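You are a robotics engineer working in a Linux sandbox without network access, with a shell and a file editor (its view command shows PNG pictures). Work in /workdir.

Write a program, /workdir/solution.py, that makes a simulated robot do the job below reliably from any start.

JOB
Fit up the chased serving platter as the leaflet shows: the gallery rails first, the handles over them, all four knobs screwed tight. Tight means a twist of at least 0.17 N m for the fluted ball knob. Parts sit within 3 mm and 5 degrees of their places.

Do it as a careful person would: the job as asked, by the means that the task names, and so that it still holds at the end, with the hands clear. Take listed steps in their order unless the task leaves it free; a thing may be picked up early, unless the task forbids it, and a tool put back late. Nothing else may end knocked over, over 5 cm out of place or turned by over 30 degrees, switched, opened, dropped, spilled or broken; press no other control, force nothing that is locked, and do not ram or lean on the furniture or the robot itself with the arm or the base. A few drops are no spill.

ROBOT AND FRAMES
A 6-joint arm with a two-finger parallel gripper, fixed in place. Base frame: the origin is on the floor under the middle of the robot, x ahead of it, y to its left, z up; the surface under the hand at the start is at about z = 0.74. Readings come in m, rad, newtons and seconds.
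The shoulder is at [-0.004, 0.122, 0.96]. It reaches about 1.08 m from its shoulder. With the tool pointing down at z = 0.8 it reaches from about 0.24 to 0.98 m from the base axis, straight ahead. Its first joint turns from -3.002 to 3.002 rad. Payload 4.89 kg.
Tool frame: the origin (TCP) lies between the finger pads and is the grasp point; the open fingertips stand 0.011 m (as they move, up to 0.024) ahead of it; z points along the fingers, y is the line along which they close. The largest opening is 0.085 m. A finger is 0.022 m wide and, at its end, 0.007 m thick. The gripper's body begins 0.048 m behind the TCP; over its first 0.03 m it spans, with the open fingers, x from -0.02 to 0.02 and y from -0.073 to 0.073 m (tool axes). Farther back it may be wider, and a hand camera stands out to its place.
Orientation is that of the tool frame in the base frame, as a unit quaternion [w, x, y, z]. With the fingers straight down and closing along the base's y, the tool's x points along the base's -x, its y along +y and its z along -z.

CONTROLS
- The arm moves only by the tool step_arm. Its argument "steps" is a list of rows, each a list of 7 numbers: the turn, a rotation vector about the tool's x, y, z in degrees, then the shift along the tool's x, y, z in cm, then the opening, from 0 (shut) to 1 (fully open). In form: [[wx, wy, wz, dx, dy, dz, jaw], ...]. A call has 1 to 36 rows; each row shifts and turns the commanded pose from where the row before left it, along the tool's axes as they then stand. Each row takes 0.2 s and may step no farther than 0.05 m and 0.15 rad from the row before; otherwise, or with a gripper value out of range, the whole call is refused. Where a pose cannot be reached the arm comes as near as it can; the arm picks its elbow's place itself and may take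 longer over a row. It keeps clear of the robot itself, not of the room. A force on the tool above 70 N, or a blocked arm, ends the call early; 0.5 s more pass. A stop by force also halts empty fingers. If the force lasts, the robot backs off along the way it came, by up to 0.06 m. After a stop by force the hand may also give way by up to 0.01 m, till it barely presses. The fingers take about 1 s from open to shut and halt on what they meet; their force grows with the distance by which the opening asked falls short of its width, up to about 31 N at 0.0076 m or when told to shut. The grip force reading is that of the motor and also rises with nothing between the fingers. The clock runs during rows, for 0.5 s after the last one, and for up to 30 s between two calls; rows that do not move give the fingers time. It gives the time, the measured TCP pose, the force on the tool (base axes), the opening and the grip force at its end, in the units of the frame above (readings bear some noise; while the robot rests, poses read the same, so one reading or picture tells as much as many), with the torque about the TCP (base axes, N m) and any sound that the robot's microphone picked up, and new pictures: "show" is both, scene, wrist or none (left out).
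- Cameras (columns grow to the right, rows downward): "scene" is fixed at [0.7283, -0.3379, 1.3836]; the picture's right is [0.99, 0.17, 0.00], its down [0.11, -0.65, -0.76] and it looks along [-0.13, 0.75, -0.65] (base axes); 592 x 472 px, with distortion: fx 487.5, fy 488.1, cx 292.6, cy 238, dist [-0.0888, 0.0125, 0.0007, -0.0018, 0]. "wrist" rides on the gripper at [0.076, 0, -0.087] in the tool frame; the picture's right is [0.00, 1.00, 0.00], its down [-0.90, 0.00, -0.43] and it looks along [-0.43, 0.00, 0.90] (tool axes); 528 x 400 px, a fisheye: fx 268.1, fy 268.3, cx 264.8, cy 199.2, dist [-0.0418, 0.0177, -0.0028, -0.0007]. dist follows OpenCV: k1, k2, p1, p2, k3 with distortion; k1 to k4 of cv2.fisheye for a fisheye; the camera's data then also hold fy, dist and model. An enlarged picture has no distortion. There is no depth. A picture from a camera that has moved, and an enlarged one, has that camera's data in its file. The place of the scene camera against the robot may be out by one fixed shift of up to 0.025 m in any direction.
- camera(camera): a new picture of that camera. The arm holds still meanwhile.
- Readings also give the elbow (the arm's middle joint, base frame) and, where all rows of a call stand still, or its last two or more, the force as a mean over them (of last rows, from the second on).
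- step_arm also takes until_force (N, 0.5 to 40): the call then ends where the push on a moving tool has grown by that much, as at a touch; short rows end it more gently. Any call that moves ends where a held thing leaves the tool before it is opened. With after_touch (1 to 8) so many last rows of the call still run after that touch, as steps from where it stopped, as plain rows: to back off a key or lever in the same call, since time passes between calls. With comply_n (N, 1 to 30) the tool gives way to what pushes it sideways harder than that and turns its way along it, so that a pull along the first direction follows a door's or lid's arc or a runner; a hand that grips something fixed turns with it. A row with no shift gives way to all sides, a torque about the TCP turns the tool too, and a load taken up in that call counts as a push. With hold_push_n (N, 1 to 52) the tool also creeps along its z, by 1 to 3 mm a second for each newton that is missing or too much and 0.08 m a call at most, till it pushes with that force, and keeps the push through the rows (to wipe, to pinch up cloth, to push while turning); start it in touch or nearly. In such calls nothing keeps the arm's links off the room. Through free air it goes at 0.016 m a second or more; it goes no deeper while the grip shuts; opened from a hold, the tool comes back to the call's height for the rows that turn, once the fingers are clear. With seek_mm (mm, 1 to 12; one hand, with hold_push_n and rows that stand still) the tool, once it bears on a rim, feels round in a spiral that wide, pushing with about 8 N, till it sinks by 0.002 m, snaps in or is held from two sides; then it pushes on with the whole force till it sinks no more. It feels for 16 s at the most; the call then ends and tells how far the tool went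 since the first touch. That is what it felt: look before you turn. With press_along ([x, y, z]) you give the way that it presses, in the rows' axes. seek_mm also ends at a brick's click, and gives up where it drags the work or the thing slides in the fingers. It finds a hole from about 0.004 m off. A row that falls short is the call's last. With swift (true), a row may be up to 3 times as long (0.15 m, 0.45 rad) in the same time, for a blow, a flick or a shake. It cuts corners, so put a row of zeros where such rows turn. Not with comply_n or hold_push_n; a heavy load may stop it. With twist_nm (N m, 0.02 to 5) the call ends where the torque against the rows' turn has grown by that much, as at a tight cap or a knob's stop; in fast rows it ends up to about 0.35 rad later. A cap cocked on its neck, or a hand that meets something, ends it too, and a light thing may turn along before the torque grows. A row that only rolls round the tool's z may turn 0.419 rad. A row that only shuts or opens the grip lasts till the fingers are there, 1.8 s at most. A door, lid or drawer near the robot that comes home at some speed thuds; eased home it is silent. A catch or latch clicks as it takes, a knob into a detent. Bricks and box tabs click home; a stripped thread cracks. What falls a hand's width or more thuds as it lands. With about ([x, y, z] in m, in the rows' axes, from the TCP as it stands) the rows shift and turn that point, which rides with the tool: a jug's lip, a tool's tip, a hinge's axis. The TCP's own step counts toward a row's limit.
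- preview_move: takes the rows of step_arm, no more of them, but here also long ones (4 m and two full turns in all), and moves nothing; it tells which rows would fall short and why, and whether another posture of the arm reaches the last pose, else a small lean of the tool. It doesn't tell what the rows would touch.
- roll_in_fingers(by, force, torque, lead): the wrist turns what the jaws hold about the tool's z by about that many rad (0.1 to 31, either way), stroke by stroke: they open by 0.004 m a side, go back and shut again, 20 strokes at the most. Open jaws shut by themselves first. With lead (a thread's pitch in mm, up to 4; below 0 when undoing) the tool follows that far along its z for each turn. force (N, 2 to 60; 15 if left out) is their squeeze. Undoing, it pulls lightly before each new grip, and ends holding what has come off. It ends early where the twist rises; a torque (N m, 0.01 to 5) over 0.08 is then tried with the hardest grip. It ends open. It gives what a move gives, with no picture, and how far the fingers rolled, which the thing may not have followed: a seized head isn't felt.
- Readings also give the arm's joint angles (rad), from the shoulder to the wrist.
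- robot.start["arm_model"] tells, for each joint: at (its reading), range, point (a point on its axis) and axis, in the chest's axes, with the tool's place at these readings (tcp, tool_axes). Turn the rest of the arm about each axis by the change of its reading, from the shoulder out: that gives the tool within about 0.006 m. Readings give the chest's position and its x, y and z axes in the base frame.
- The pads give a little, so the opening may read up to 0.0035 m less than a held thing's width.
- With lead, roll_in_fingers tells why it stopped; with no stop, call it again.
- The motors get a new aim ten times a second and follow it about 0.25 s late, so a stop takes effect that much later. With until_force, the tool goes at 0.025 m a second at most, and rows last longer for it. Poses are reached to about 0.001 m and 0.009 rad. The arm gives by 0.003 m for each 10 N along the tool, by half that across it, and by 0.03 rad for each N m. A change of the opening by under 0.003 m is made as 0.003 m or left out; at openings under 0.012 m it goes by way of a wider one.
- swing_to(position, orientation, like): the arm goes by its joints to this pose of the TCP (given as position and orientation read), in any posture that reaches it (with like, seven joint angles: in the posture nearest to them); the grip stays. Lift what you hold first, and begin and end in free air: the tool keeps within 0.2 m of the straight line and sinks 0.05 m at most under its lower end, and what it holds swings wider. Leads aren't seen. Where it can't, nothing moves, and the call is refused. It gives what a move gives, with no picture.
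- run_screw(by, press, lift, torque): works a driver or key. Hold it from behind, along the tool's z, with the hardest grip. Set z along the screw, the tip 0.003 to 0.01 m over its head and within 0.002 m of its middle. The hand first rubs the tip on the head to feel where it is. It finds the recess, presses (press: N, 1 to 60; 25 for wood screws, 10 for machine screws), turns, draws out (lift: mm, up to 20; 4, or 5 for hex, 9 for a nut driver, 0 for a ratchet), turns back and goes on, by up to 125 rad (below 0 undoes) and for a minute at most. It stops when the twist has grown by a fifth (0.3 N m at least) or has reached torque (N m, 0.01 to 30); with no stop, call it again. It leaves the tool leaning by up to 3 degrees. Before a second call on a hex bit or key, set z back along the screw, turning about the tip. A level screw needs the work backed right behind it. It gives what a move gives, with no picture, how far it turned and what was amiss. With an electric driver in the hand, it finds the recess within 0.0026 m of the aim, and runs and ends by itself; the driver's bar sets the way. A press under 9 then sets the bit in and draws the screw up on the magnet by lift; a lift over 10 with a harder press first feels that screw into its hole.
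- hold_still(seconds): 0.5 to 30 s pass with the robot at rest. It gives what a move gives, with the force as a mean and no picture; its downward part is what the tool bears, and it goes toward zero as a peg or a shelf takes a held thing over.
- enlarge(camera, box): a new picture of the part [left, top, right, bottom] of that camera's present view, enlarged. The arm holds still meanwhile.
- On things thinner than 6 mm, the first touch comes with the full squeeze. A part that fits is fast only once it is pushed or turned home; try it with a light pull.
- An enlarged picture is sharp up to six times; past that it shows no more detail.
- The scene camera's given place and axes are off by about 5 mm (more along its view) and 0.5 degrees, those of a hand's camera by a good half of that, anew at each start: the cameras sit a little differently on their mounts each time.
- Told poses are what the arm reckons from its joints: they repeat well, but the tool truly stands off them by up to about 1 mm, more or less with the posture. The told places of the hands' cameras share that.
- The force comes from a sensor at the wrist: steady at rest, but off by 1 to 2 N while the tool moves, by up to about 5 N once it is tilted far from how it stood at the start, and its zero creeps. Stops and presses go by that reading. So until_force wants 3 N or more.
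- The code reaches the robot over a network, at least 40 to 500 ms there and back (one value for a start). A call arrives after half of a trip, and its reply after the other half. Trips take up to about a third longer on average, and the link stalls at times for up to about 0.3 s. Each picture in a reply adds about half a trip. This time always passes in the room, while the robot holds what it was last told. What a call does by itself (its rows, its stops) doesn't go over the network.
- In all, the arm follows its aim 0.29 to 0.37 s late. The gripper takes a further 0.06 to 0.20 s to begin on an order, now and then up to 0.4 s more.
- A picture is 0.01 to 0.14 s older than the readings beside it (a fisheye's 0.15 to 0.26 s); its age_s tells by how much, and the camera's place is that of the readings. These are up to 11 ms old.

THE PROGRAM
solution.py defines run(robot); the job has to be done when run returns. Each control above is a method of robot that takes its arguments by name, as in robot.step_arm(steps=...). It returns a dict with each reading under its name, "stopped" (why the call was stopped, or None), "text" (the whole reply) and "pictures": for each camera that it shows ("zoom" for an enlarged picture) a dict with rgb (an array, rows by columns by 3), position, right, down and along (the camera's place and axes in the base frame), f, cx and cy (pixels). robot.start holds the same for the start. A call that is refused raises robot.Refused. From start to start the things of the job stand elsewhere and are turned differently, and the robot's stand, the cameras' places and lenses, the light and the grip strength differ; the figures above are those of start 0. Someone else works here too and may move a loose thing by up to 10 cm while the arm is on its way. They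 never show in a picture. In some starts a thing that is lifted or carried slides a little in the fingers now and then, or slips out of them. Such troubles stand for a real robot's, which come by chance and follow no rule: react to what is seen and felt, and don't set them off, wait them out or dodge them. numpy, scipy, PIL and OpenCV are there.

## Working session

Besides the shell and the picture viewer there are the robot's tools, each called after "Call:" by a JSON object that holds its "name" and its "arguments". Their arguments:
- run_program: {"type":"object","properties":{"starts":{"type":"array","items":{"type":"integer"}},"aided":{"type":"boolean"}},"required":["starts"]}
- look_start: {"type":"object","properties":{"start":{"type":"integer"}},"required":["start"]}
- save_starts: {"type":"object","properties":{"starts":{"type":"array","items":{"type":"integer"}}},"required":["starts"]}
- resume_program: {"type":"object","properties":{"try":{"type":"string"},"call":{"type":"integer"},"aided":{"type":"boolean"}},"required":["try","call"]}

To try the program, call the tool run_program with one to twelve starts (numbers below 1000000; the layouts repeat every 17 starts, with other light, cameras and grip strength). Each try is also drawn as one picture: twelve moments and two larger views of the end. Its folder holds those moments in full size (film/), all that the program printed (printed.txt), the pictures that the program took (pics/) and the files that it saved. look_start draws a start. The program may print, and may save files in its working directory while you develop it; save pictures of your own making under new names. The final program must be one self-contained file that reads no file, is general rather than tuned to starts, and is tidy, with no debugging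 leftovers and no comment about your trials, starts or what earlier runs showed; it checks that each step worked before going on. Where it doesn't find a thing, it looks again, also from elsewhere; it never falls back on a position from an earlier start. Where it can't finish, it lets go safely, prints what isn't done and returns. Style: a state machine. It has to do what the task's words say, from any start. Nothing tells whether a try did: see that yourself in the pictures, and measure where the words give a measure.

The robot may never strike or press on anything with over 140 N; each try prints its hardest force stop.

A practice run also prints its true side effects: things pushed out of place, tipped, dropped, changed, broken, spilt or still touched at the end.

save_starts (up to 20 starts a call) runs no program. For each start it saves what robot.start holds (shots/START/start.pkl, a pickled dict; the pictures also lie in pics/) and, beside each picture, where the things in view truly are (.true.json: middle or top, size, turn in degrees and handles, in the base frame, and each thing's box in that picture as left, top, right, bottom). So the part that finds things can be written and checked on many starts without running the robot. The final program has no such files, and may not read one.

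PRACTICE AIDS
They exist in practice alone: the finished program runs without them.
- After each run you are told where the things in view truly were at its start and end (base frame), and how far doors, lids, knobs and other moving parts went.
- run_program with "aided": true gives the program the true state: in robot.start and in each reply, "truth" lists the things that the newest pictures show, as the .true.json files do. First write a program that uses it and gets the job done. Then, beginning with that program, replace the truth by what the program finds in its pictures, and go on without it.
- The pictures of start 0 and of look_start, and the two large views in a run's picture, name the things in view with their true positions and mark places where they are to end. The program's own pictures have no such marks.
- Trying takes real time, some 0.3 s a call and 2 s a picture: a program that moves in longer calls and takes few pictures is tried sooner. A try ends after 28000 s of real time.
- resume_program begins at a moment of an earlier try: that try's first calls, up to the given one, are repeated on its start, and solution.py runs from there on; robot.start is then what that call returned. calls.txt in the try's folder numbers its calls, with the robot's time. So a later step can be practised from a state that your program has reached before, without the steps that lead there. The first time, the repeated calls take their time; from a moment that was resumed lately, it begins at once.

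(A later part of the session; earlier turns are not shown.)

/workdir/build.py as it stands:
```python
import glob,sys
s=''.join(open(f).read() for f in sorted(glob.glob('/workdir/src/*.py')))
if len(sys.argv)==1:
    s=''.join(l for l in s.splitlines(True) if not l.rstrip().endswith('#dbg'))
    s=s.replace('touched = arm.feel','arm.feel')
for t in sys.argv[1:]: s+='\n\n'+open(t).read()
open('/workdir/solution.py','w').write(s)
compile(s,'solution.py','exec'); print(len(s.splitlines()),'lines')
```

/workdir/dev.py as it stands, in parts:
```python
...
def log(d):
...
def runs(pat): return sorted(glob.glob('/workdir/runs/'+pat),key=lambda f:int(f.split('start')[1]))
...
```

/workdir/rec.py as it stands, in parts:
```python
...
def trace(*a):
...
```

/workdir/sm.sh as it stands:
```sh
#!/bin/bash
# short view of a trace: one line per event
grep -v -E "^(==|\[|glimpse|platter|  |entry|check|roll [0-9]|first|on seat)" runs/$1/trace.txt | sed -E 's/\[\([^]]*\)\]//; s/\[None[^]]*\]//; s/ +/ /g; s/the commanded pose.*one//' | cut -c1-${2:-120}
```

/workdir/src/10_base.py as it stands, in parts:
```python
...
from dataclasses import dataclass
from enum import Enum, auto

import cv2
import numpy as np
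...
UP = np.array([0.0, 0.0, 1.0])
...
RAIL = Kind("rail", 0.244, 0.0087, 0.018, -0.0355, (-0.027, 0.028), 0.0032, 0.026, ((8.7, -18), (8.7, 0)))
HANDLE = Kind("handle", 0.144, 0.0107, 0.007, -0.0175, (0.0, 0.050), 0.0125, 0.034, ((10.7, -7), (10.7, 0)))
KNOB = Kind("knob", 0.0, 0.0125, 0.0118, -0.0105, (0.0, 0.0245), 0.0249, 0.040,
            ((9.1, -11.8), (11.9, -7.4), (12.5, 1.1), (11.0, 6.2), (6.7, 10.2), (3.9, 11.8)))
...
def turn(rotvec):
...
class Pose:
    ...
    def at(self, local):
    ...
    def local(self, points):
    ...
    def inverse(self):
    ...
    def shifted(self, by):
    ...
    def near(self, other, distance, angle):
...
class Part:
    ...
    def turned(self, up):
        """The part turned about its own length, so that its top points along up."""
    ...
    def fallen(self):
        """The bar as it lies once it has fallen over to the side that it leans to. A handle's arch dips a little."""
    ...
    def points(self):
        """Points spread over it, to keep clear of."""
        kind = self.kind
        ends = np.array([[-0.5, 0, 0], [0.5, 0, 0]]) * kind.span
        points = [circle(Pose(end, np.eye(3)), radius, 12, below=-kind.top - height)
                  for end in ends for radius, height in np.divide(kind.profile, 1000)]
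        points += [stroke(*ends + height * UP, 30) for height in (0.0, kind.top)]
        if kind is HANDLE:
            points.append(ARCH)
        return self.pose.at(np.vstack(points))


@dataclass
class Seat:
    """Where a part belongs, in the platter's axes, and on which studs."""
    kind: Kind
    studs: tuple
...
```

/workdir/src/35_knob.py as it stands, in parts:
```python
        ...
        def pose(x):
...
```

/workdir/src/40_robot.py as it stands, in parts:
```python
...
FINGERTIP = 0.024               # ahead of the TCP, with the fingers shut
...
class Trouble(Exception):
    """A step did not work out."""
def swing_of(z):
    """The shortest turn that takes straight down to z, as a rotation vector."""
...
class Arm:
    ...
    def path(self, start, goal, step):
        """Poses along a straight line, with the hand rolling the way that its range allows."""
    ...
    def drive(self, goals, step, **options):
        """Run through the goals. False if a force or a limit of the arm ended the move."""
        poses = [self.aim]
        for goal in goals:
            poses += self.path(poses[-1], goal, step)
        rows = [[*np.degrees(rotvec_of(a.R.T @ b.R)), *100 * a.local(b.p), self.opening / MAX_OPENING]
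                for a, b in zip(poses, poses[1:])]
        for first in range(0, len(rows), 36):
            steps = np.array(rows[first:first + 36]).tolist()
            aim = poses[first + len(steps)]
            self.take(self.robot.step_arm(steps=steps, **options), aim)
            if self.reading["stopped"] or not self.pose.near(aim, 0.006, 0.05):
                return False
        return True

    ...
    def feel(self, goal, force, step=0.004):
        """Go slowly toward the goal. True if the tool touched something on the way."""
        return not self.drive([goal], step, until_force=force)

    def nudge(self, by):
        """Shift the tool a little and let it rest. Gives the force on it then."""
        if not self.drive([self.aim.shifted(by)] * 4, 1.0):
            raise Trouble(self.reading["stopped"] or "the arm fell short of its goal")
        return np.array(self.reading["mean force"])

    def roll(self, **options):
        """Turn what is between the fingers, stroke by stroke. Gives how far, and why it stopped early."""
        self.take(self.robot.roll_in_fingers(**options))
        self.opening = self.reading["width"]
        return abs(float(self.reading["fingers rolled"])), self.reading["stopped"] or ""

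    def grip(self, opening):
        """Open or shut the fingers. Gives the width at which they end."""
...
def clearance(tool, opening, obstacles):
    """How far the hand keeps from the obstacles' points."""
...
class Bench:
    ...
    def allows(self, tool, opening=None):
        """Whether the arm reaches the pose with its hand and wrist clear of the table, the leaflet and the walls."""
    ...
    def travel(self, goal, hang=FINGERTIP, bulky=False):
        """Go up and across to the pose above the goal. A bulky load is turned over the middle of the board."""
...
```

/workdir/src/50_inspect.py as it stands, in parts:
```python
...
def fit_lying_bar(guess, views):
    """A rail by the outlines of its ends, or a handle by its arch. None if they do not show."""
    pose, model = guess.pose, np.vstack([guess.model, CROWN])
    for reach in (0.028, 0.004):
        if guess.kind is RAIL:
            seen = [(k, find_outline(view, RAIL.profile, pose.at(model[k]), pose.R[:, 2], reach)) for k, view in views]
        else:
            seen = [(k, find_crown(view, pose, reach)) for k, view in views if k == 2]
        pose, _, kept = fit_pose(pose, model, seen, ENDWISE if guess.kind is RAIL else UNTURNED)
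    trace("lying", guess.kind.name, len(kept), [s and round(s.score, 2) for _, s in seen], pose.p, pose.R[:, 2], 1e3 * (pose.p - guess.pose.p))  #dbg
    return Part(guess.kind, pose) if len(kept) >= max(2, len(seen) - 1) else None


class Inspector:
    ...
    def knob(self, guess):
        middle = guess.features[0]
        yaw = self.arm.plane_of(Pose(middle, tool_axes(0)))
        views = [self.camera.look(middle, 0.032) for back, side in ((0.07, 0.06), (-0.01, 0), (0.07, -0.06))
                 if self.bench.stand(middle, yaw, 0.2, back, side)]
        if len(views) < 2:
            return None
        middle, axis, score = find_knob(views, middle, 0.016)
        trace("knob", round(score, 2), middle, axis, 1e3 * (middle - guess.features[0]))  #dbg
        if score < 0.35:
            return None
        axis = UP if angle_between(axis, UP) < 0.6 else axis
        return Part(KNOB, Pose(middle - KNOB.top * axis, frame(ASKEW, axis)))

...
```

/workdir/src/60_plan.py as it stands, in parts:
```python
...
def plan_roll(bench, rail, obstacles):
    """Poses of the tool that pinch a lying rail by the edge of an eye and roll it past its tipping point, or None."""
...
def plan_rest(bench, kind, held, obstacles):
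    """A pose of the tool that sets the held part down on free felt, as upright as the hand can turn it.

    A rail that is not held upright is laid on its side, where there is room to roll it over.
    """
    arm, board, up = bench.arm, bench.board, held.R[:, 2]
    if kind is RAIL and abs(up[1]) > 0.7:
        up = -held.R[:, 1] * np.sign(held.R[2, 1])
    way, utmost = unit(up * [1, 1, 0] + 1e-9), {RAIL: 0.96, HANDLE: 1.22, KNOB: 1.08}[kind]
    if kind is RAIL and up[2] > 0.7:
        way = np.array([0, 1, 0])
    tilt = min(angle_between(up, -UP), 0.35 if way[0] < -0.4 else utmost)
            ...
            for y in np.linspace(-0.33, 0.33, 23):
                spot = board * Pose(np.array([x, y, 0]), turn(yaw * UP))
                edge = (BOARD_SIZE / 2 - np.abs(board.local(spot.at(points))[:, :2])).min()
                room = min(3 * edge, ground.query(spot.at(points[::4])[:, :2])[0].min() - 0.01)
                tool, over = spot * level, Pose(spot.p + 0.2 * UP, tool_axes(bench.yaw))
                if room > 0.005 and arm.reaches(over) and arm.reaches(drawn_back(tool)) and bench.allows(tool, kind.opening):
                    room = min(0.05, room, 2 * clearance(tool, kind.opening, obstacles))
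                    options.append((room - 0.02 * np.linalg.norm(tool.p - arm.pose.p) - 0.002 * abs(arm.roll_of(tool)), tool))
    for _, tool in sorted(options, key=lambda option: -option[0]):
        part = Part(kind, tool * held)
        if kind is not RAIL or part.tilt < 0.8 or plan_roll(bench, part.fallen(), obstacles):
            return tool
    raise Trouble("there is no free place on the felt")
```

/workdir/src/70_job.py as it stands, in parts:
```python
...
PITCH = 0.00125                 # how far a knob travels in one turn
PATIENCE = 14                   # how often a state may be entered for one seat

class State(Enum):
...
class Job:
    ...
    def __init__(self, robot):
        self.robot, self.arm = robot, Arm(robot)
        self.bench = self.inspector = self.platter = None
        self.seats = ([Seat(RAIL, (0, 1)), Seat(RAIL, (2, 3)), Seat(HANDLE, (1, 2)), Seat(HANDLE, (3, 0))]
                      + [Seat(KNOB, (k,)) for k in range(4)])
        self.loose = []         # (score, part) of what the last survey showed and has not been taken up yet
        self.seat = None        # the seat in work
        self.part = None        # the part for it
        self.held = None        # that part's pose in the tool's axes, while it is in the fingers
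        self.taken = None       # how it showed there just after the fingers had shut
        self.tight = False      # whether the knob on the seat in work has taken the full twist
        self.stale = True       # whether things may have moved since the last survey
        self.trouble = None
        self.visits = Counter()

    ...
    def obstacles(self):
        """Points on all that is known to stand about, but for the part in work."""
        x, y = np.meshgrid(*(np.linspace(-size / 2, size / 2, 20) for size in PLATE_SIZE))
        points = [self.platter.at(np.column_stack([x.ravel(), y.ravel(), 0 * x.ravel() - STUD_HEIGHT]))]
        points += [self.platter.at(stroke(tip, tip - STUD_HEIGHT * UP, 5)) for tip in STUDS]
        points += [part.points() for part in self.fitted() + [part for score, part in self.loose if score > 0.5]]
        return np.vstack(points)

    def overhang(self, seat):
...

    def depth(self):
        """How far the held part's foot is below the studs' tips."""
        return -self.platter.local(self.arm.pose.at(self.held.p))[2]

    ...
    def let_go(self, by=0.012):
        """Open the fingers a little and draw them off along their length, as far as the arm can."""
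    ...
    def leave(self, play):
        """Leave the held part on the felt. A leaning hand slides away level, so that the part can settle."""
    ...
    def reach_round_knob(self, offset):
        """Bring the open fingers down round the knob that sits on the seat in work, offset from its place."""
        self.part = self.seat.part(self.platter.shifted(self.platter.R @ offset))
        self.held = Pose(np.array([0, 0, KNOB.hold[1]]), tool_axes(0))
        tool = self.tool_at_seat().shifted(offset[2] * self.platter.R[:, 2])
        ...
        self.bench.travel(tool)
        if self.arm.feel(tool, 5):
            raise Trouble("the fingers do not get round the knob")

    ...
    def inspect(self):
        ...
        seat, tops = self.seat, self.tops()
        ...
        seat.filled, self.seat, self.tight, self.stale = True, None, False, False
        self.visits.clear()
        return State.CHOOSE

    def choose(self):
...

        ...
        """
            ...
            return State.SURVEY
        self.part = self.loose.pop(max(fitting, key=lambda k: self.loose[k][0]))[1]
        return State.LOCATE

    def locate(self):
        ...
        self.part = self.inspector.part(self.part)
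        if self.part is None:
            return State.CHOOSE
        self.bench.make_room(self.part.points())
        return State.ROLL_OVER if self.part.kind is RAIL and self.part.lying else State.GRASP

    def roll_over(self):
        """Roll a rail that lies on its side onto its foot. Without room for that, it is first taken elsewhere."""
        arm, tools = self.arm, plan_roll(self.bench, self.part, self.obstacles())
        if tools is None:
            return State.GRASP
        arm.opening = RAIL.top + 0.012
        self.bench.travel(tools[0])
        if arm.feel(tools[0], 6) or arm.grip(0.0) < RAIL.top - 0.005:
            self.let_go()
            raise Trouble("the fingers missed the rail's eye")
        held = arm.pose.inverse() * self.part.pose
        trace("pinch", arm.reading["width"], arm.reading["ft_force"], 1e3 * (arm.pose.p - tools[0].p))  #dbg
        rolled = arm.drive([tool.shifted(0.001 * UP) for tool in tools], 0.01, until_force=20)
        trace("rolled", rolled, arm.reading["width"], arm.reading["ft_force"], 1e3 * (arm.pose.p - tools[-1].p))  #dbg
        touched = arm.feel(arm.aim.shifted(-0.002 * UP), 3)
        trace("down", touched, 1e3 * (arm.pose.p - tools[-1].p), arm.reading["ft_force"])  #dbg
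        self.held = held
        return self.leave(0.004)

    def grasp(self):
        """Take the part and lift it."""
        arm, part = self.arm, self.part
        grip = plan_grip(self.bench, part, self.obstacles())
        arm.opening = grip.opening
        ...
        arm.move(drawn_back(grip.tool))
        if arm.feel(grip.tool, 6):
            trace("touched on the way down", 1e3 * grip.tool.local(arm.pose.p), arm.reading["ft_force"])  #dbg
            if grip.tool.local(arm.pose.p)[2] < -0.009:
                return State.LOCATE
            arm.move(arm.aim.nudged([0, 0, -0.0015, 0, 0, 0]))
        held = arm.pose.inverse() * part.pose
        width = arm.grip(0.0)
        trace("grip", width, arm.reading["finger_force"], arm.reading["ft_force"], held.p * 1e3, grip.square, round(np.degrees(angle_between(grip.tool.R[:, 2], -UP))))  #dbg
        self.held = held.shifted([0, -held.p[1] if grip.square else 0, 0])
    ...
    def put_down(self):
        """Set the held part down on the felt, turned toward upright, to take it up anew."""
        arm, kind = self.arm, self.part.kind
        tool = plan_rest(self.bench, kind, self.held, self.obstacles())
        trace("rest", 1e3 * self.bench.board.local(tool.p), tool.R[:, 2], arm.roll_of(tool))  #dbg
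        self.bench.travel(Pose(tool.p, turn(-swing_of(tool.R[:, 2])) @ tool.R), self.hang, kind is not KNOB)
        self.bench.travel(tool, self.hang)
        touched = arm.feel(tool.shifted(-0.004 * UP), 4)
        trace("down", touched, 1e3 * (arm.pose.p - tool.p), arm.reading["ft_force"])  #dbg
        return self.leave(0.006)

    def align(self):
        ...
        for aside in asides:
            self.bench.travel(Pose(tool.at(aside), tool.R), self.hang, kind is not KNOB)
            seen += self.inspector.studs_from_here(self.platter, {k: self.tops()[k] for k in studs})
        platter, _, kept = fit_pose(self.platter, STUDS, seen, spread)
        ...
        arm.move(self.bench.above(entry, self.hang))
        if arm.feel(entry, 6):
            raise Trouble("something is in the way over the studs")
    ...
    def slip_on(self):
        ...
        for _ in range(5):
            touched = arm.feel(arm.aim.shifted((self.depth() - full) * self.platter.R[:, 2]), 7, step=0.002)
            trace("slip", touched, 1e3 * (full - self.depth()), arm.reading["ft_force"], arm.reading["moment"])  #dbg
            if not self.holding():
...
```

```bash
cd /workdir && for s in 103 112 129 146 116; do echo "--- $s"; ./sm.sh 016_start$s 130 | head -40; done
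```

```text
--- 103
rail 4 [0.4501 0.4804 0.7502] [-3.57 -0.4 8.22]
grip 0.0031 36.7 [0.0, 0.3, 0.1] [-27. 0.26 27.92] True 0
TROUBLE stopped in row 7: the held thing left the tool;  [0.4884 0.4288 0.8733]
rail 4 [0.4594 0.4725 0.7503] [-2.78 -0.03 8.32]
grip 0.0031 36.6 [0.1, -0.2, 0.5] [-27.34 0.21 28.88] True 0
dropped rail [0.4738 0.4336 0.8747]
rail 4 [0.4917 0.4488 0.7494] [-0.55 -0.95 7.41]
grip 0.0031 36.4 [0.5, -1.6, 3.7] [-27.35 -0.55 9.38] False 12
rest [-27.46 284.34 21.77] [-0.56 0.59 -0.57] 0.2698
down True [ 0.76 -0.31 31.03] [1.1, -2.0, -2.9]
rail 1 [0.3723 0.5621 0.7848] [-1.89 3.43 0.33]
lying rail 3 [0.26, 0.25, 0.29, 0.27] [0.367 0.5574 0.7875] [-0.67 0.74 -0. ] [-13.23 5.33 -6. ]
TROUBLE the fingers missed the rail's eye [0.2745 0.4849 0.8546]
rail 4 [0.3612 0.5687 0.7494] [-0.77 0.47 7.39]
grip 0.0031 36.9 [0.4, 0.3, 0.2] [-26.45 -0.16 10.11] False 0
rest [-29.57 321.81 23.14] [-0.39 0.72 -0.57] -0.0363
down True [ 0.73 0.09 -0.24] [1.9, -2.2, -1.4]
rail 0 [0.3578 0.5764 0.7528] [0. 0. 0.]
lying rail 4 [0.68, 0.51, 0.68, 0.54] [0.3676 0.5578 0.7592] [-0.49 0.87 -0. ] [ 5.57 -10.67 -2.65]
pinch 0.018 [0.5, -0.2, 0.2] [ 0.76 -0.08 -0.86]
rolled True 0.018 [1.6, -1.2, -1.5] [0.71 0.29 1.38]
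down True [0.8068 0.2894 1.0803] [1.9, -1.1, -0.9]
rail 0 [0.3694 0.555 0.7554] [0. 0. 0.]
lying rail 4 [0.65, 0.51, 0.68, 0.55] [0.3667 0.5596 0.7599] [-0.52 0.86 -0. ] [-7.14 12.4 -4.52]
pinch 0.018 [0.2, 0.6, 0.2] [-0.64 0.78 0.54]
rolled True 0.018 [1.5, -0.8, -1.3] [-0.34 0.26 1.99]
down False [-0.44 0.36 -0.21] [1.3, -0.9, -1.7]
rail 4 [0.3697 0.5543 0.7503] [ 1.74 -3.3 -3.82]
grip 0.0031 36.7 [-0.1, 0.6, 0.1] [-26.79 -0.06 27.76] True 0
RIGHTED rail
rest [ -25.86 -293. 27.76] [ 0. -0. -1.] 0.5337
down True [ 0.3 -0.14 1.84] [-0.4, 0.6, 0.8]
handle 4 [0.4083 0.5264 0.7506] [ 0.53 0.63 -2.43]
grip 0.0122 41.1 [0.0, 0.3, 0.1] [ 0.4 0.79 49.13] True 0
dropped handle [0.5585 0.503 0.893 ]
handle 4 [0.5528 0.5109 0.7548] [-0.57 0.02 1.8 ]
grip 0.0122 40.5 [-0.4, 0.3, 0.2] [-0.57 0.55 49.75] True 2
RIGHTED handle
rest [ 49.6 210.14 49.75] [-0. -0. -1.] 0.0577
down True [-0.1 -0.41 0.35] [0.0, 0.1, 0.0]
--- 112
rail 4 [0.3839 0.2858 0.7391] [ 0.79 -0.65 -2.85]
grip 0.0032 18.3 [-0.3, -0.5, 0.9] [-26.24 0.24 10.15] False 0
rest [-26.21 164.18 23.19] [-0.6 0.56 -0.57] 0.4311
down True [ 0.01 -0.74 -0.29] [2.1, -0.1, 0.6]
rail 0 [0.4114 0.5089 0.7531] [0. 0. 0.]
lying rail 4 [0.68, 0.48, 0.71, 0.58] [0.4263 0.4936 0.7593] [-0.75 0.66 -0. ] [ 8.32 -9.22 -2.75]
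pinch 0.0178 [-1.0, -0.3, 0.4] [ 0.27 -0.87 -1.1 ]
rolled True 0.0178 [1.4, 0.4, 0.7] [-0.19 0.19 1.54]
down True [-0.59 0.49 0.44] [1.9, 0.1, 0.7]
rail 0 [0.4289 0.4921 0.7559] [0. 0. 0.]
lying rail 4 [0.67, 0.5, 0.72, 0.54] [0.4244 0.4952 0.7588] [-0.77 0.64 -0. ] [-11.37 9.06 -6.08]
pinch 0.0178 [0.8, -0.5, 0.0] [0.22 1.18 0.62]
rolled True 0.0178 [0.9, -0.1, 1.5] [0.8 0.08 1.65]
down True [0.7 0.08 1.65] [2.0, 0.0, 1.3]
rail 0 [0.4265 0.4929 0.7556] [0. 0. 0.]
lying rail 4 [0.69, 0.51, 0.72, 0.54] [0.4217 0.496 0.7594] [-0.79 0.61 -0. ] [-11.93 8.59 -5.14]
pinch 0.0178 [0.2, -0.1, 0.1] [1.07 0.36 1.42]
rolled True 0.0178 [2.4, 0.1, 0.9] [ 0.13 -0.16 1.46]
down False [-0.07 -0.16 -0.54] [1.9, 0.5, 1.7]
rail 4 [0.4255 0.4918 0.7504] [ 4.08 -2.8 -4.37]
grip 0.0032 18.2 [-0.6, -0.2, 0.5] [-26.4 0.02 28.6 ] True 0
dropped rail [0.4825 0.4466 0.8738]
rail 4 [0.5243 0.443 0.7501] [-0.72 -2.54 8.07]
grip 0.0032 18.6 [0.8, 0.4, -0.1] [-26.68 -0.59 27.79] True 0
RIGHTED rail
rest [-26.62 180.1 27.84] [ 0. -0. -1.] 0.0773
down True [-0.06 -0.53 0.46] [0.0, -1.0, -1.3]
handle 4 [0.7354 0.2072 0.7501] [ 1.03 1.02 -2.89]
grip 0.0123 22.2 [0.6, -0.4, 0.3] [ 0.28 -0.38 50.19] True 0
dropped handle [0.609 0.2717 0.8955]
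handle 4 [0.6091 0.2713 0.7666] [-2.86 -3.33 13.56]
grip 0.0123 22.1 [0.1, -0.3, 0.1] [-0.33 0.11 51.26] True 1
RIGHTED handle
rest [ 49.68 -299.88 51.26] [ 0. -0. -1.] 0.4456
down True [ 0.64 0.12 -0.26] [1.0, -0.1, 0.5]
knob 0.62 [0.5141 0.5093 0.7612] [0.0124 0.0478 0.9988] [-0.0572 0.5639 1.2483]
grip 0.0245 21.7 [-0.4, 0.0, 2.3] [-0.54 -0.17 23.45] True 0
dropped knob [0.5909 0.5184 0.8695]
knob 0.82 [0.5956 0.4859 0.7626] [ 0.77 -0.41 -0.48] [1.53 0.88 2.64]
touched on the way down [ 0.77 -0.84 -7.12] [0.3, -1.1, 2.2]
--- 129
rail 4 [0.3841 0.2853 0.7391] [ 2.93 -0.27 -2.87]
grip 0.0033 33.9 [-0.4, -0.1, 0.7] [-26.82 0.24 9.05] False 0
rest [-26.82 165.06 22.48] [-0.6 0.56 -0.57] 0.4198
down True [ 0.76 -0.44 -0.38] [0.4, -0.9, 1.2]
rail 0 [0.4108 0.5125 0.753 ] [0. 0. 0.]
lying rail 2 [0.36, 0.41, None, 0.33] [0.4194 0.4984 0.7963] [-0.72 0.69 0. ] [ 2.14 -7.93 34.23]
rail 4 [0.7039 0.2635 0.7506] [0.99 0.46 8.6 ]
grip 0.0033 33.7 [0.2, -0.2, 0.4] [-27.02 0.18 27.51] True 0
dropped rail [0.6881 0.3128 0.8721]
rail 0 [0.4213 0.5002 0.751 ] [0. 0. 0.]
lying rail 4 [0.69, 0.46, 0.7, 0.57] [0.428 0.4948 0.7598] [-0.76 0.65 0. ] [-0.17 0.46 -0.24]
pinch 0.0182 [-0.7, -0.2, 0.6] [-0.0183 0.469 0.7038]
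rolled True 0.0182 [-0.5, -0.3, 0.2] [0.4 0.37 2.15]
down False [0.4 0.37 0.05] [-0.6, -0.5, 0.3]
rail 4 [0.4317 0.4918 0.7507] [ 1.92 -1.9 -4.2 ]
grip 0.0033 34.0 [-0.5, -0.8, 0.3] [-26.17 -0.67 28.58] True 0
RIGHTED rail
rest [-26.21 329.9 28.54] [-0. 0. -1.] -0.1733
down True [0.33 1.02 0.66] [0.1, -0.5, -1.6]
handle 4 [0.3566 0.5625 0.7504] [ 0.15 2.13 -2.64]
grip 0.0125 37.5 [-0.1, -0.5, 0.0] [-0.24 -0.62 49.94] True 0
dropped handle [0.3796 0.5315 0.8952]
handle 4 [0.3804 0.5311 0.7509] [ 1.27 0.45 -2.1 ]
grip 0.0125 37.3 [-0.4, 0.1, 0.7] [ 0.6 0.33 49.8 ] True 0
RIGHTED handle
rest [ 0.58 210.28 49.8 ] [ 0. -0. -1.] 0.02
down True [1.2929 0.438 1. ] [-0.7, 0.3, 0.4]
knob 0.67 [0.5147 0.5086 0.7617] [0.0463 0.0359 0.9983] [-0.1 0.77 1.74]
grip 0.0244 38.4 [-0.4, -0.2, 0.7] [-0.67 0.54 25.06] True 0
dropped knob [0.591 0.5173 0.8702]
knob 0.62 [0.5915 0.5047 0.7618] [0.0892 0.0103 0.996 ] [1.46 0.99 1.82]
grip 0.0248 37.7 [-0.3, -0.5, 0.4] [-0.58 0.4 24.68] True 0
RIGHTED knob
rest [ 99.44 120.1 24.68] [-0. 0. -1.] -0.1149
down True [-0.44 0.91 0.02] [0.1, -0.3, 0.1]
--- 146
rail 4 [0.3833 0.285 0.739 ] [-3.75 2.53 -3. ]
grip 0.0032 21.8 [-0.2, 0.0, 0.1] [-27.63 -0.32 10.26] False 0
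rest [-27.65 164.38 23.88] [-0.59 0.56 -0.57] 0.4335
down True [-0.41 0.44 -1.08] [-2.0, -0.1, 2.6]
rail 0 [0.4189 0.5082 0.7527] [0. 0. 0.]
lying rail 3 [0.32, None, 0.34, 0.5] [0.4446 0.505 0.7477] [-0.76 0.65 0. ] [ 19.14 2.99 -13.91]
touched on the way down [ 0.44 0.27 -8.64] [-0.7, 0.0, 0.4]
grip 0.018 25.8 [-0.1, -0.2, 0.0] [-0.58 -9.45 28.13] False 0
rest [ -2.41 180.4 36.45] [ 0.04 0.05 -1. ] 0.0754
down False [ 1.26 0.7 -2.95] [-0.4, -0.3, -0.4]
rail 0 [0.4206 0.5083 0.7464] [0. 0. 0.]
lying rail 3 [0.414 0.4913 0.7479] [-0.72 0.7 0. ] [-13.17 -10.79 -7.56]
TROUBLE the fingers missed the rail's eye [0.3198 0.4067 0.8046]
rail 0 [0.4105 0.4952 0.751 ] [0. 0. 0.]
lying rail 4 [0.67, 0.52, 0.73, 0.55] [0.4154 0.4894 0.7602] [-0.73 0.68 -0. ] [-1.67 0.32 0.24]
pinch 0.018 [-0.5, 0.2, 0.2] [-0.29 0.24 0.5 ]
rolled True 0.018 [-2.7, -0.2, 2.3] [-0.29 -0.17 2.34]
down False [-0.69 0.23 0.24] [-2.8, 0.2, 2.5]
rail 4 [0.419 0.4861 0.7513] [ 2.2 -1.86 -4.12]
grip 0.0032 22.0 [-0.6, -0.9, 0.4] [-27.08 -0.84 27.91] True 0
dropped rail [0.5136 0.4316 0.8726]
rail 1 [0.557 0.4268 0.7509] [ 1.37 -1.67 -0.13]
lying rail 2 [0.37, None, 0.28, None] [0.5616 0.4229 0.7608] [-0.78 0.63 -0. ] [-1.0057 -0.0383 0.7641]
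rail 4 [0.7028 0.2639 0.751 ] [-3.05 0.5 8.96]
grip 0.0032 21.6 [-0.1, 0.0, -0.1] [-26.73 -1.11 27.93] True 0
RIGHTED rail
rest [-26.64 179.83 28.02] [-0.01 0. -1. ] 0.0801
down True [-0.4835 0.6246 0.8837] [0.0, 0.2, 0.0]
handle 4 [0.7346 0.2069 0.7515] [ 0.06 0.84 -1.48]
grip 0.0124 26.0 [-0.2, -0.1, -0.1] [ 0.32 0.3 49.78] True 0
dropped handle [0.7081 0.2214 0.8944]
handle 4 [0.7082 0.2209 0.7514] [ 0.95 0.03 -1.63]
grip 0.0124 25.7 [-0.3, 0.4, 0.3] [-0.21 -0.79 50.03] True 0
RIGHTED handle
rest [ -0.14 -299.94 50.03] [-0. 0. -1.] -0.0322
down True [-0.2593 0.5803 1.2731] [-0.6, 0.3, -0.6]
knob 0.56 [0.6686 0.1012 0.7625] [ 0.048 -0.0512 0.9975] [-0.93 -0.61 2.47]
grip 0.0244 25.9 [-0.3, -0.4, 1.2] [ 0.31 0.3 23.93] True 0
TROUBLE stopped in row 5: the held thing left the tool;  [0.6683 0.1652 0.8682]
knob 0.57 [0.5134 0.5086 0.7622] [0.0908 0.0115 0.9958] [-0.7 0.64 2.22]
--- 116
rail 4 [0.5001 0.6563 0.7504] [-2.6 -2.75 8.39]
grip 0.0032 17.4 [-0.5, -0.4, 0.6] [-26.97 -0.11 28.66] True 0
dropped rail [0.5195 0.5574 0.8737]
rail 0 [0.5718 0.5595 0.751 ] [0. 0. 0.]
lying rail 3 [0.69, 0.39, 0.72, 0.42] [0.5706 0.5434 0.7708] [-0.72 0.69 -0. ] [-7.57 -9.68 10.76]
grip 0.018 20.5 [0.1, 0.5, 1.0] [ 0.02 -8.53 18.47] False 0
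rest [ -0.3 -269.61 26.84] [ 0.01 0.01 -1. ] -2.6157
TROUBLE stopped in row 28: the held thing left the tool;  [0.7527 0.2854 0.8694]
rail 0 [0.7347 0.3003 0.751 ] [0. 0. 0.]
lying rail 4 [0.69, 0.48, 0.68, 0.48] [0.7406 0.2946 0.7592] [-0.71 0.7 -0. ] [-0.5 0.71 -0.83]
grip 0.018 21.0 [1.1, -0.2, 1.1] [ 0.02 -9.25 18.72] False 0
TROUBLE the rail does not come up [0.7342 0.3013 0.8274]
rail 0 [0.7351 0.3006 0.751 ] [0. 0. 0.]
lying rail 4 [0.68, 0.5, 0.66, 0.45] [0.7406 0.2953 0.7615] [-0.72 0.69 0. ] [-0.83 1. 1.46]
grip 0.018 20.7 [-0.1, 0.4, 1.3] [ 0.54 -8.29 18.65] False 0
TROUBLE there is no free place on the felt [0.7347 0.3013 0.7997]
TROUBLE there is no free place on the felt [0.7348 0.3014 0.7997]
TROUBLE there is no free place on the felt [0.7348 0.3014 0.7997]
TROUBLE there is no free place on the felt [0.7348 0.3014 0.7997]
TROUBLE there is no free place on the felt [0.7348 0.3014 0.7997]
TROUBLE there is no free place on the felt [0.7348 0.3014 0.7997]
TROUBLE there is no free place on the felt [0.7348 0.3014 0.7997]
TROUBLE there is no free place on the felt [0.7348 0.3014 0.7997]
TROUBLE there is no free place on the felt [0.7348 0.3014 0.7997]
TROUBLE there is no free place on the felt [0.7348 0.3014 0.7997]
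TROUBLE there is no free place on the felt [0.7348 0.3014 0.7997]
TROUBLE there is no free place on the felt [0.7348 0.3014 0.7997]
TROUBLE there is no free place on the felt [0.7348 0.3014 0.7997]
```

```bash
cd /workdir && cp -r src tmp/src_016 && python3 - <<'EOF'
import re
def sub(f,a,b,n=1):
    s=open(f).read(); assert s.count(a)>=1,(f,a); assert n!=1 or s.count(a)==1,(f,a,s.count(a)); open(f,'w').write(s.replace(a,b))
B,R,I,P,J='src/10_base.py','src/40_robot.py','src/50_inspect.py','src/60_plan.py','src/70_job.py'
sub(B,"from enum import Enum, auto\n","from enum import Enum, auto\nfrom itertools import takewhile\n")
sub(B,'''        return self.pose.at(np.vstack(points))

''','''        return self.pose.at(np.vstack(points))

    def covers(self, other):
        """Whether most of the other part lies where this one is, so that both cannot be there."""
        return np.median(cKDTree(self.points()[:, :2]).query(other.points()[:, :2])[0]) < 0.008

''')
sub(R,'''        return not self.drive([goal], step, until_force=force)
''','''        return not self.drive([goal], step, until_force=force)

    def touch(self, goal, force):
        """Like feel, but a stop only counts when it comes twice at the same place, as the force reads unevenly."""
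        stop = None
        for _ in range(8):
            if not self.feel(goal, force):
                return False
            if stop and self.pose.near(stop, 0.001, 0.02):
                break
            stop = self.pose
        return True
''')
sub(I,'''    return Part(guess.kind, pose) if len(kept) >= max(2, len(seen) - 1) else None
''','''    plain = len(kept) >= max(2, len(seen) - 1) and np.mean([sighting.score for _, sighting in kept]) > 0.41
    return Part(guess.kind, pose) if plain else None
''')
sub(I,"if score < 0.35:","if score < 0.3:")
sub(P,'''as upright as the hand can turn it.

    A rail that is not held upright is laid on its side, where there is room to roll it over.''','''as upright as the hand can turn it, or None.

    A rail that is not held upright is laid on its side, if possible where there is room to roll it over.''')
sub(P,'''    for _, tool in sorted(options, key=lambda option: -option[0]):
        part = Part(kind, tool * held)
        if kind is not RAIL or part.tilt < 0.8 or plan_roll(bench, part.fallen(), obstacles):
            return tool
    raise Trouble("there is no free place on the felt")
''','''    tools = [tool for _, tool in sorted(options, key=lambda option: -option[0])]
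    for tool in tools:
        part = Part(kind, tool * held)
        if kind is not RAIL or part.tilt < 0.8 or plan_roll(bench, part.fallen(), obstacles):
            return tool
    return tools[0] if tools else None
''')
sub(J,'''        self.seat = None        # the seat in work
        self.part = None        # the part for it
''','''        self.bumps = []         # places at which the fingertips may have met something unseen
        self.seat = None        # the seat in work
        self.part = None        # the part for it
        self.found = False      # whether that part has been seen from close by
        self.origin = None      # the pose of the tool in which it was taken
''')
sub(J,"        return np.vstack(points)\n","        return np.vstack(points + self.bumps)\n")
sub(J,'''    def depth(self):''','''    def carry(self, goal):
        """Take the held part to above the goal. A knob would roll away if it fell, so it sets out slowly and low."""
        arm, level = self.arm, self.bench.board.p[2] + KNOB_HEADROOM
        if self.part.kind is KNOB and arm.aim.p[2] < level + self.hang:
            tall = self.obstacles()
            tall = tall[tall[:, 2] > level - 0.003]
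            start, end = (Pose(np.append(tool.p[:2], level + self.hang), arm.aim.R) for tool in (arm.aim, goal))
            way = list(takewhile(lambda tool: self.bench.allows(tool) and clearance(tool, KNOB.width, tall) > 0.02,
                                 [start, *arm.path(start, end, 0.01)]))
            trace("low carry", len(way))  #dbg
            if way and not arm.drive([way[0], way[-1]], 0.01, until_force=8):
                raise Trouble(arm.reading["stopped"] or "the arm fell short of its goal")
        self.bench.travel(goal, self.hang, bulky=self.part.kind is not KNOB)

    def depth(self):''')
sub(J,"PATIENCE = 14 ","KNOB_HEADROOM = 0.03            # at this height over the felt a knob passes over the loose ones\nPATIENCE = 14 ")
sub(J,"        if self.arm.feel(tool, 5):","        if self.arm.touch(tool, 5):")
sub(J,"        self.visits.clear()\n","        self.bumps.clear()\n        self.visits.clear()\n")
sub(J,"        self.part = self.loose.pop(max(fitting, key=lambda k: self.loose[k][0]))[1]\n","        self.part, self.found = self.loose.pop(max(fitting, key=lambda k: self.loose[k][0]))[1], False\n")
sub(J,'''        if self.part is None:
            return State.CHOOSE
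''','''        if self.part is None:
            return State.SURVEY if self.found else State.CHOOSE
        self.found = True
        self.loose = [(score, part) for score, part in self.loose if not self.part.covers(part)]
''')
a=open(J).read(); i=a.index("    def roll_over(self):"); j=a.index("    def grasp(self):")
a=a[:i]+'''    def roll_over(self):
        """Roll a rail that lies on its side upright. Without room for that, it is first taken elsewhere."""
        arm, obstacles = self.arm, self.obstacles()
        for rail in (self.part, self.part.turned(-self.part.pose.R[:, 2])):
            tools = plan_roll(self.bench, rail, obstacles)
            if tools:
                break
        else:
            return State.GRASP
        arm.opening = RAIL.top + 0.012
        self.bench.travel(tools[0])
        if arm.touch(tools[0], 6) or arm.grip(0.0) < RAIL.top - 0.005:
            self.let_go()
            raise Trouble("the fingers missed the rail's eye")
        self.held = arm.pose.inverse() * rail.pose
        trace("pinch", rail is self.part, arm.reading["width"], arm.reading["ft_force"], 1e3 * (arm.pose.p - tools[0].p))  #dbg
        arm.drive([tool.shifted(0.001 * UP) for tool in tools], 0.01, until_force=20)
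        trace("rolled", arm.reading["stopped"], arm.reading["width"], arm.reading["ft_force"], 1e3 * (arm.pose.p - tools[-1].p))  #dbg
        arm.touch(arm.aim.shifted(-0.0035 * UP), 7)
        trace("down", arm.reading["stopped"], 1e3 * (arm.pose.p - tools[-1].p), arm.reading["ft_force"])  #dbg
        return self.leave(0.004)

'''+a[j:]
open(J,'w').write(a)
sub(J,'''        if arm.feel(grip.tool, 6):''','''        if arm.touch(grip.tool, 6):''')
sub(J,'''            if grip.tool.local(arm.pose.p)[2] < -0.009:
                return State.LOCATE
''','''            if grip.tool.local(arm.pose.p)[2] < -0.009:
                self.bumps += [arm.pose.at([0, side * (grip.opening / 2 + 0.004), FINGERTIP]) for side in (-1, 1)]
                self.let_go(0.0)
                return State.SURVEY
''')
sub(J,"        held = arm.pose.inverse() * part.pose\n        width = arm.grip(0.0)\n        trace(\"grip\", width,","        self.origin, held = arm.pose, arm.pose.inverse() * part.pose\n        arm.grip(0.0)\n        trace(\"grip\", arm.reading[\"width\"],")
sub(J,'''"""Set the held part down on the felt, turned toward upright, to take it up anew."""''','''"""Set the held part down on the felt, turned toward upright, to take it up anew. Without room, put it back."""''')
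sub(J,"self.held, self.obstacles())\n        trace(\"rest\"","self.held, self.obstacles()) or self.origin\n        trace(\"rest\"")
sub(J,"        self.bench.travel(Pose(tool.p, turn(-swing_of(tool.R[:, 2])) @ tool.R), self.hang, kind is not KNOB)\n","        self.carry(Pose(tool.p, turn(-swing_of(tool.R[:, 2])) @ tool.R))\n")
sub(J,'''        touched = arm.feel(tool.shifted(-0.004 * UP), 4)
        trace("down", touched, 1e3''','''        arm.touch(tool.shifted(-0.004 * UP), 4)
        trace("down", bool(arm.reading["stopped"]), 1e3''')
sub(J,"        return self.leave(0.006)","        return self.leave(0.018 if kind is HANDLE else 0.006)")
sub(J,"            self.bench.travel(Pose(tool.at(aside), tool.R), self.hang, kind is not KNOB)\n","            self.carry(Pose(tool.at(aside), tool.R))\n")
sub(J,"        if arm.feel(entry, 6):","        if arm.touch(entry, 6):")
sub(J,'''            touched = arm.feel(arm.aim.shifted((self.depth() - full)''','''            arm.feel(arm.aim.shifted((self.depth() - full)''')
sub(J,'trace("slip", touched,','trace("slip", bool(arm.reading["stopped"]),')
sub('build.py',"    s=s.replace('touched = arm.feel','arm.feel')\n","")
EOF
python3 build.py exp3.py rec.py; cat t24.py | head -30
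```

```text
1637 lines
from load import *
class R: pass
L=log('runs/015_start78'); r=R(); r.start=L[0][2]
arm=Arm(r); bench=Bench(arm,find_board(L[0][2]['pictures']['scene']))
rail=Part(RAIL,Pose(np.array([0.4092,0.511,0.7594]),frame(np.array([0.68,0.73,0]),np.array([-0.73,0.68,0]))))
t=plan_roll(bench,rail,np.array([[0.6,0.4,0.78]]))
for x in t: print(x.p,x.R[:,2],x.R[:,1])
import time
for held in (Pose(np.array([0,-0.009,0.019]),frame(np.array([1.,0,0]),np.array([0,1.,0]))),Pose(np.array([-0.027,0,0.0106]),np.eye(3))):
    t0=time.time(); tool=plan_rest(bench,RAIL,held,np.array([[0.6,0.4,0.78]])); p=Part(RAIL,tool*held); print(tool.p,tool.R[:,2],p.tilt,p.pose.p,time.time()-t0)
```

```bash
cd /workdir && python3 - <<'EOF'
def sub(f,a,b,n=1):
    s=open(f).read(); assert s.count(a)>=1,(f,a); assert n!=1 or s.count(a)==1,(f,a,s.count(a)); open(f,'w').write(s.replace(a,b))
B,R,I,P,J='src/10_base.py','src/40_robot.py','src/50_inspect.py','src/60_plan.py','src/70_job.py'
sub(J,'''            if way and not arm.drive([way[0], way[-1]], 0.01, until_force=8):
                raise Trouble(arm.reading["stopped"] or "the arm fell short of its goal")
''','''            if way:
                arm.drive([way[0], way[-1]], 0.01, until_force=8)
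''')
sub(J,"        self.held = arm.pose.inverse() * rail.pose\n","        held = arm.pose.inverse() * rail.pose\n")
sub(J,"        return self.leave(0.004)","        self.held = held\n        return self.leave(0.004)")
sub(R,'''            if self.reading["stopped"] or not self.pose.near(aim, 0.006, 0.05):''','''            if "left the tool" in (self.reading["stopped"] or ""):
                raise Trouble("a part slipped out of the fingers")
            if self.reading["stopped"] or not self.pose.near(aim, 0.006, 0.05):''')
EOF
cat > t26.py <<'EOF'
from load import *
for d in runs('01[3-6]_*'):
    if not os.path.exists(d+'/log.pkl'): continue
    L=pickle.load(open(d+'/log.pkl','rb'))
    for i,(n,k,r) in enumerate(L):
        if 'left the tool' in (r.get('stopped') or ''):
            print(d[-12:],i,n,{a:b for a,b in k.items() if a!='steps'},len(k.get('steps',[])),'w',r['width'],L[i+1][2].get('width') if i+1<len(L) else None,r['stopped'][:70],r['position'],L[i-1][2].get('position'))
EOF
python3 t26.py | cut -c1-250
```

```text
/013_start54 63 step_arm {} 6 w 0.0 0.0 stopped in row 6: the held thing left the tool; the commanded pose is  [0.6345, 0.2248, 0.8962] [0.6006, 0.2112, 0.8215]
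/015_start75 136 step_arm {} 14 w 0.0 0.0 stopped in row 6: the held thing left the tool; the commanded pose is  [0.8261, 0.2485, 0.8944] [0.916, 0.2308, 0.8204]
/015_start75 548 step_arm {} 18 w 0.0 0.0 stopped in row 9: the held thing left the tool; the commanded pose is  [0.4462, 0.5205, 0.8683] [0.2505, 0.5254, 0.7936]
/015_start83 306 step_arm {} 9 w 0.0 0.0 stopped in row 5: the held thing left the tool; the commanded pose is  [0.6581, 0.0794, 0.8698] [0.6191, 0.0503, 0.7945]
/015_start84 100 step_arm {} 12 w 0.0 0.0 stopped in row 4: the held thing left the tool; the commanded pose is  [0.4758, 0.5682, 0.8748] [0.4554, 0.5788, 0.7989]
016_start103 62 step_arm {} 12 w 0.0 0.0 stopped in row 7: the held thing left the tool; the commanded pose is  [0.4884, 0.4288, 0.8733] [0.4301, 0.4615, 0.7983]
016_start105 133 step_arm {} 8 w 0.0 0.0 stopped in row 6: the held thing left the tool; the commanded pose is  [0.6492, 0.2315, 0.8955] [0.5994, 0.2116, 0.8205]
016_start105 273 step_arm {} 9 w 0.0 0.0 stopped in row 6: the held thing left the tool; the commanded pose is  [0.838, 0.0736, 0.8703] [0.8565, 0.0522, 0.7941]
016_start116 109 step_arm {} 28 w 0.0 0.0 stopped in row 28: the held thing left the tool; the commanded pose is [0.7527, 0.2854, 0.8694] [0.5642, 0.5492, 0.8089]
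016_start116 143 step_arm {'until_force': np.float64(11.1)} 6 w 0.0 0.0121 stopped in row 6: the held thing left the tool; the commanded pose is  [0.7345, 0.3014, 0.7976] [0.7342, 0.3012, 0.7783]
016_start146 304 step_arm {} 12 w 0.0 0.0 stopped in row 5: the held thing left the tool; the commanded pose is  [0.6683, 0.1652, 0.8682] [0.6689, 0.1013, 0.7944]
016_start146 341 step_arm {} 8 w 0.0 0.0 stopped in row 6: the held thing left the tool; the commanded pose is  [0.5553, 0.5139, 0.8693] [0.5136, 0.5087, 0.7948]
```

```bash
cd /workdir && python3 build.py exp3.py rec.py && python3 -m pyflakes solution.py 2>/dev/null | head; python3 t24.py | tail -3
```

```text
1640 lines
[0.5113 0.5826 0.7772] [-0.6235  0.5808 -0.5234] [-0.383   0.3567  0.8521]
[0.6193 0.3008 0.7774] [ 0.  0. -1.] 1.5707963267948966 [0.6219 0.2922 0.7584] 0.6631839275360107
[0.599  0.2138 0.7733] [ 0.1854  0.7979 -0.5735] 2.181592653589793 [0.6273 0.2161 0.7672] 0.5559468269348145
```

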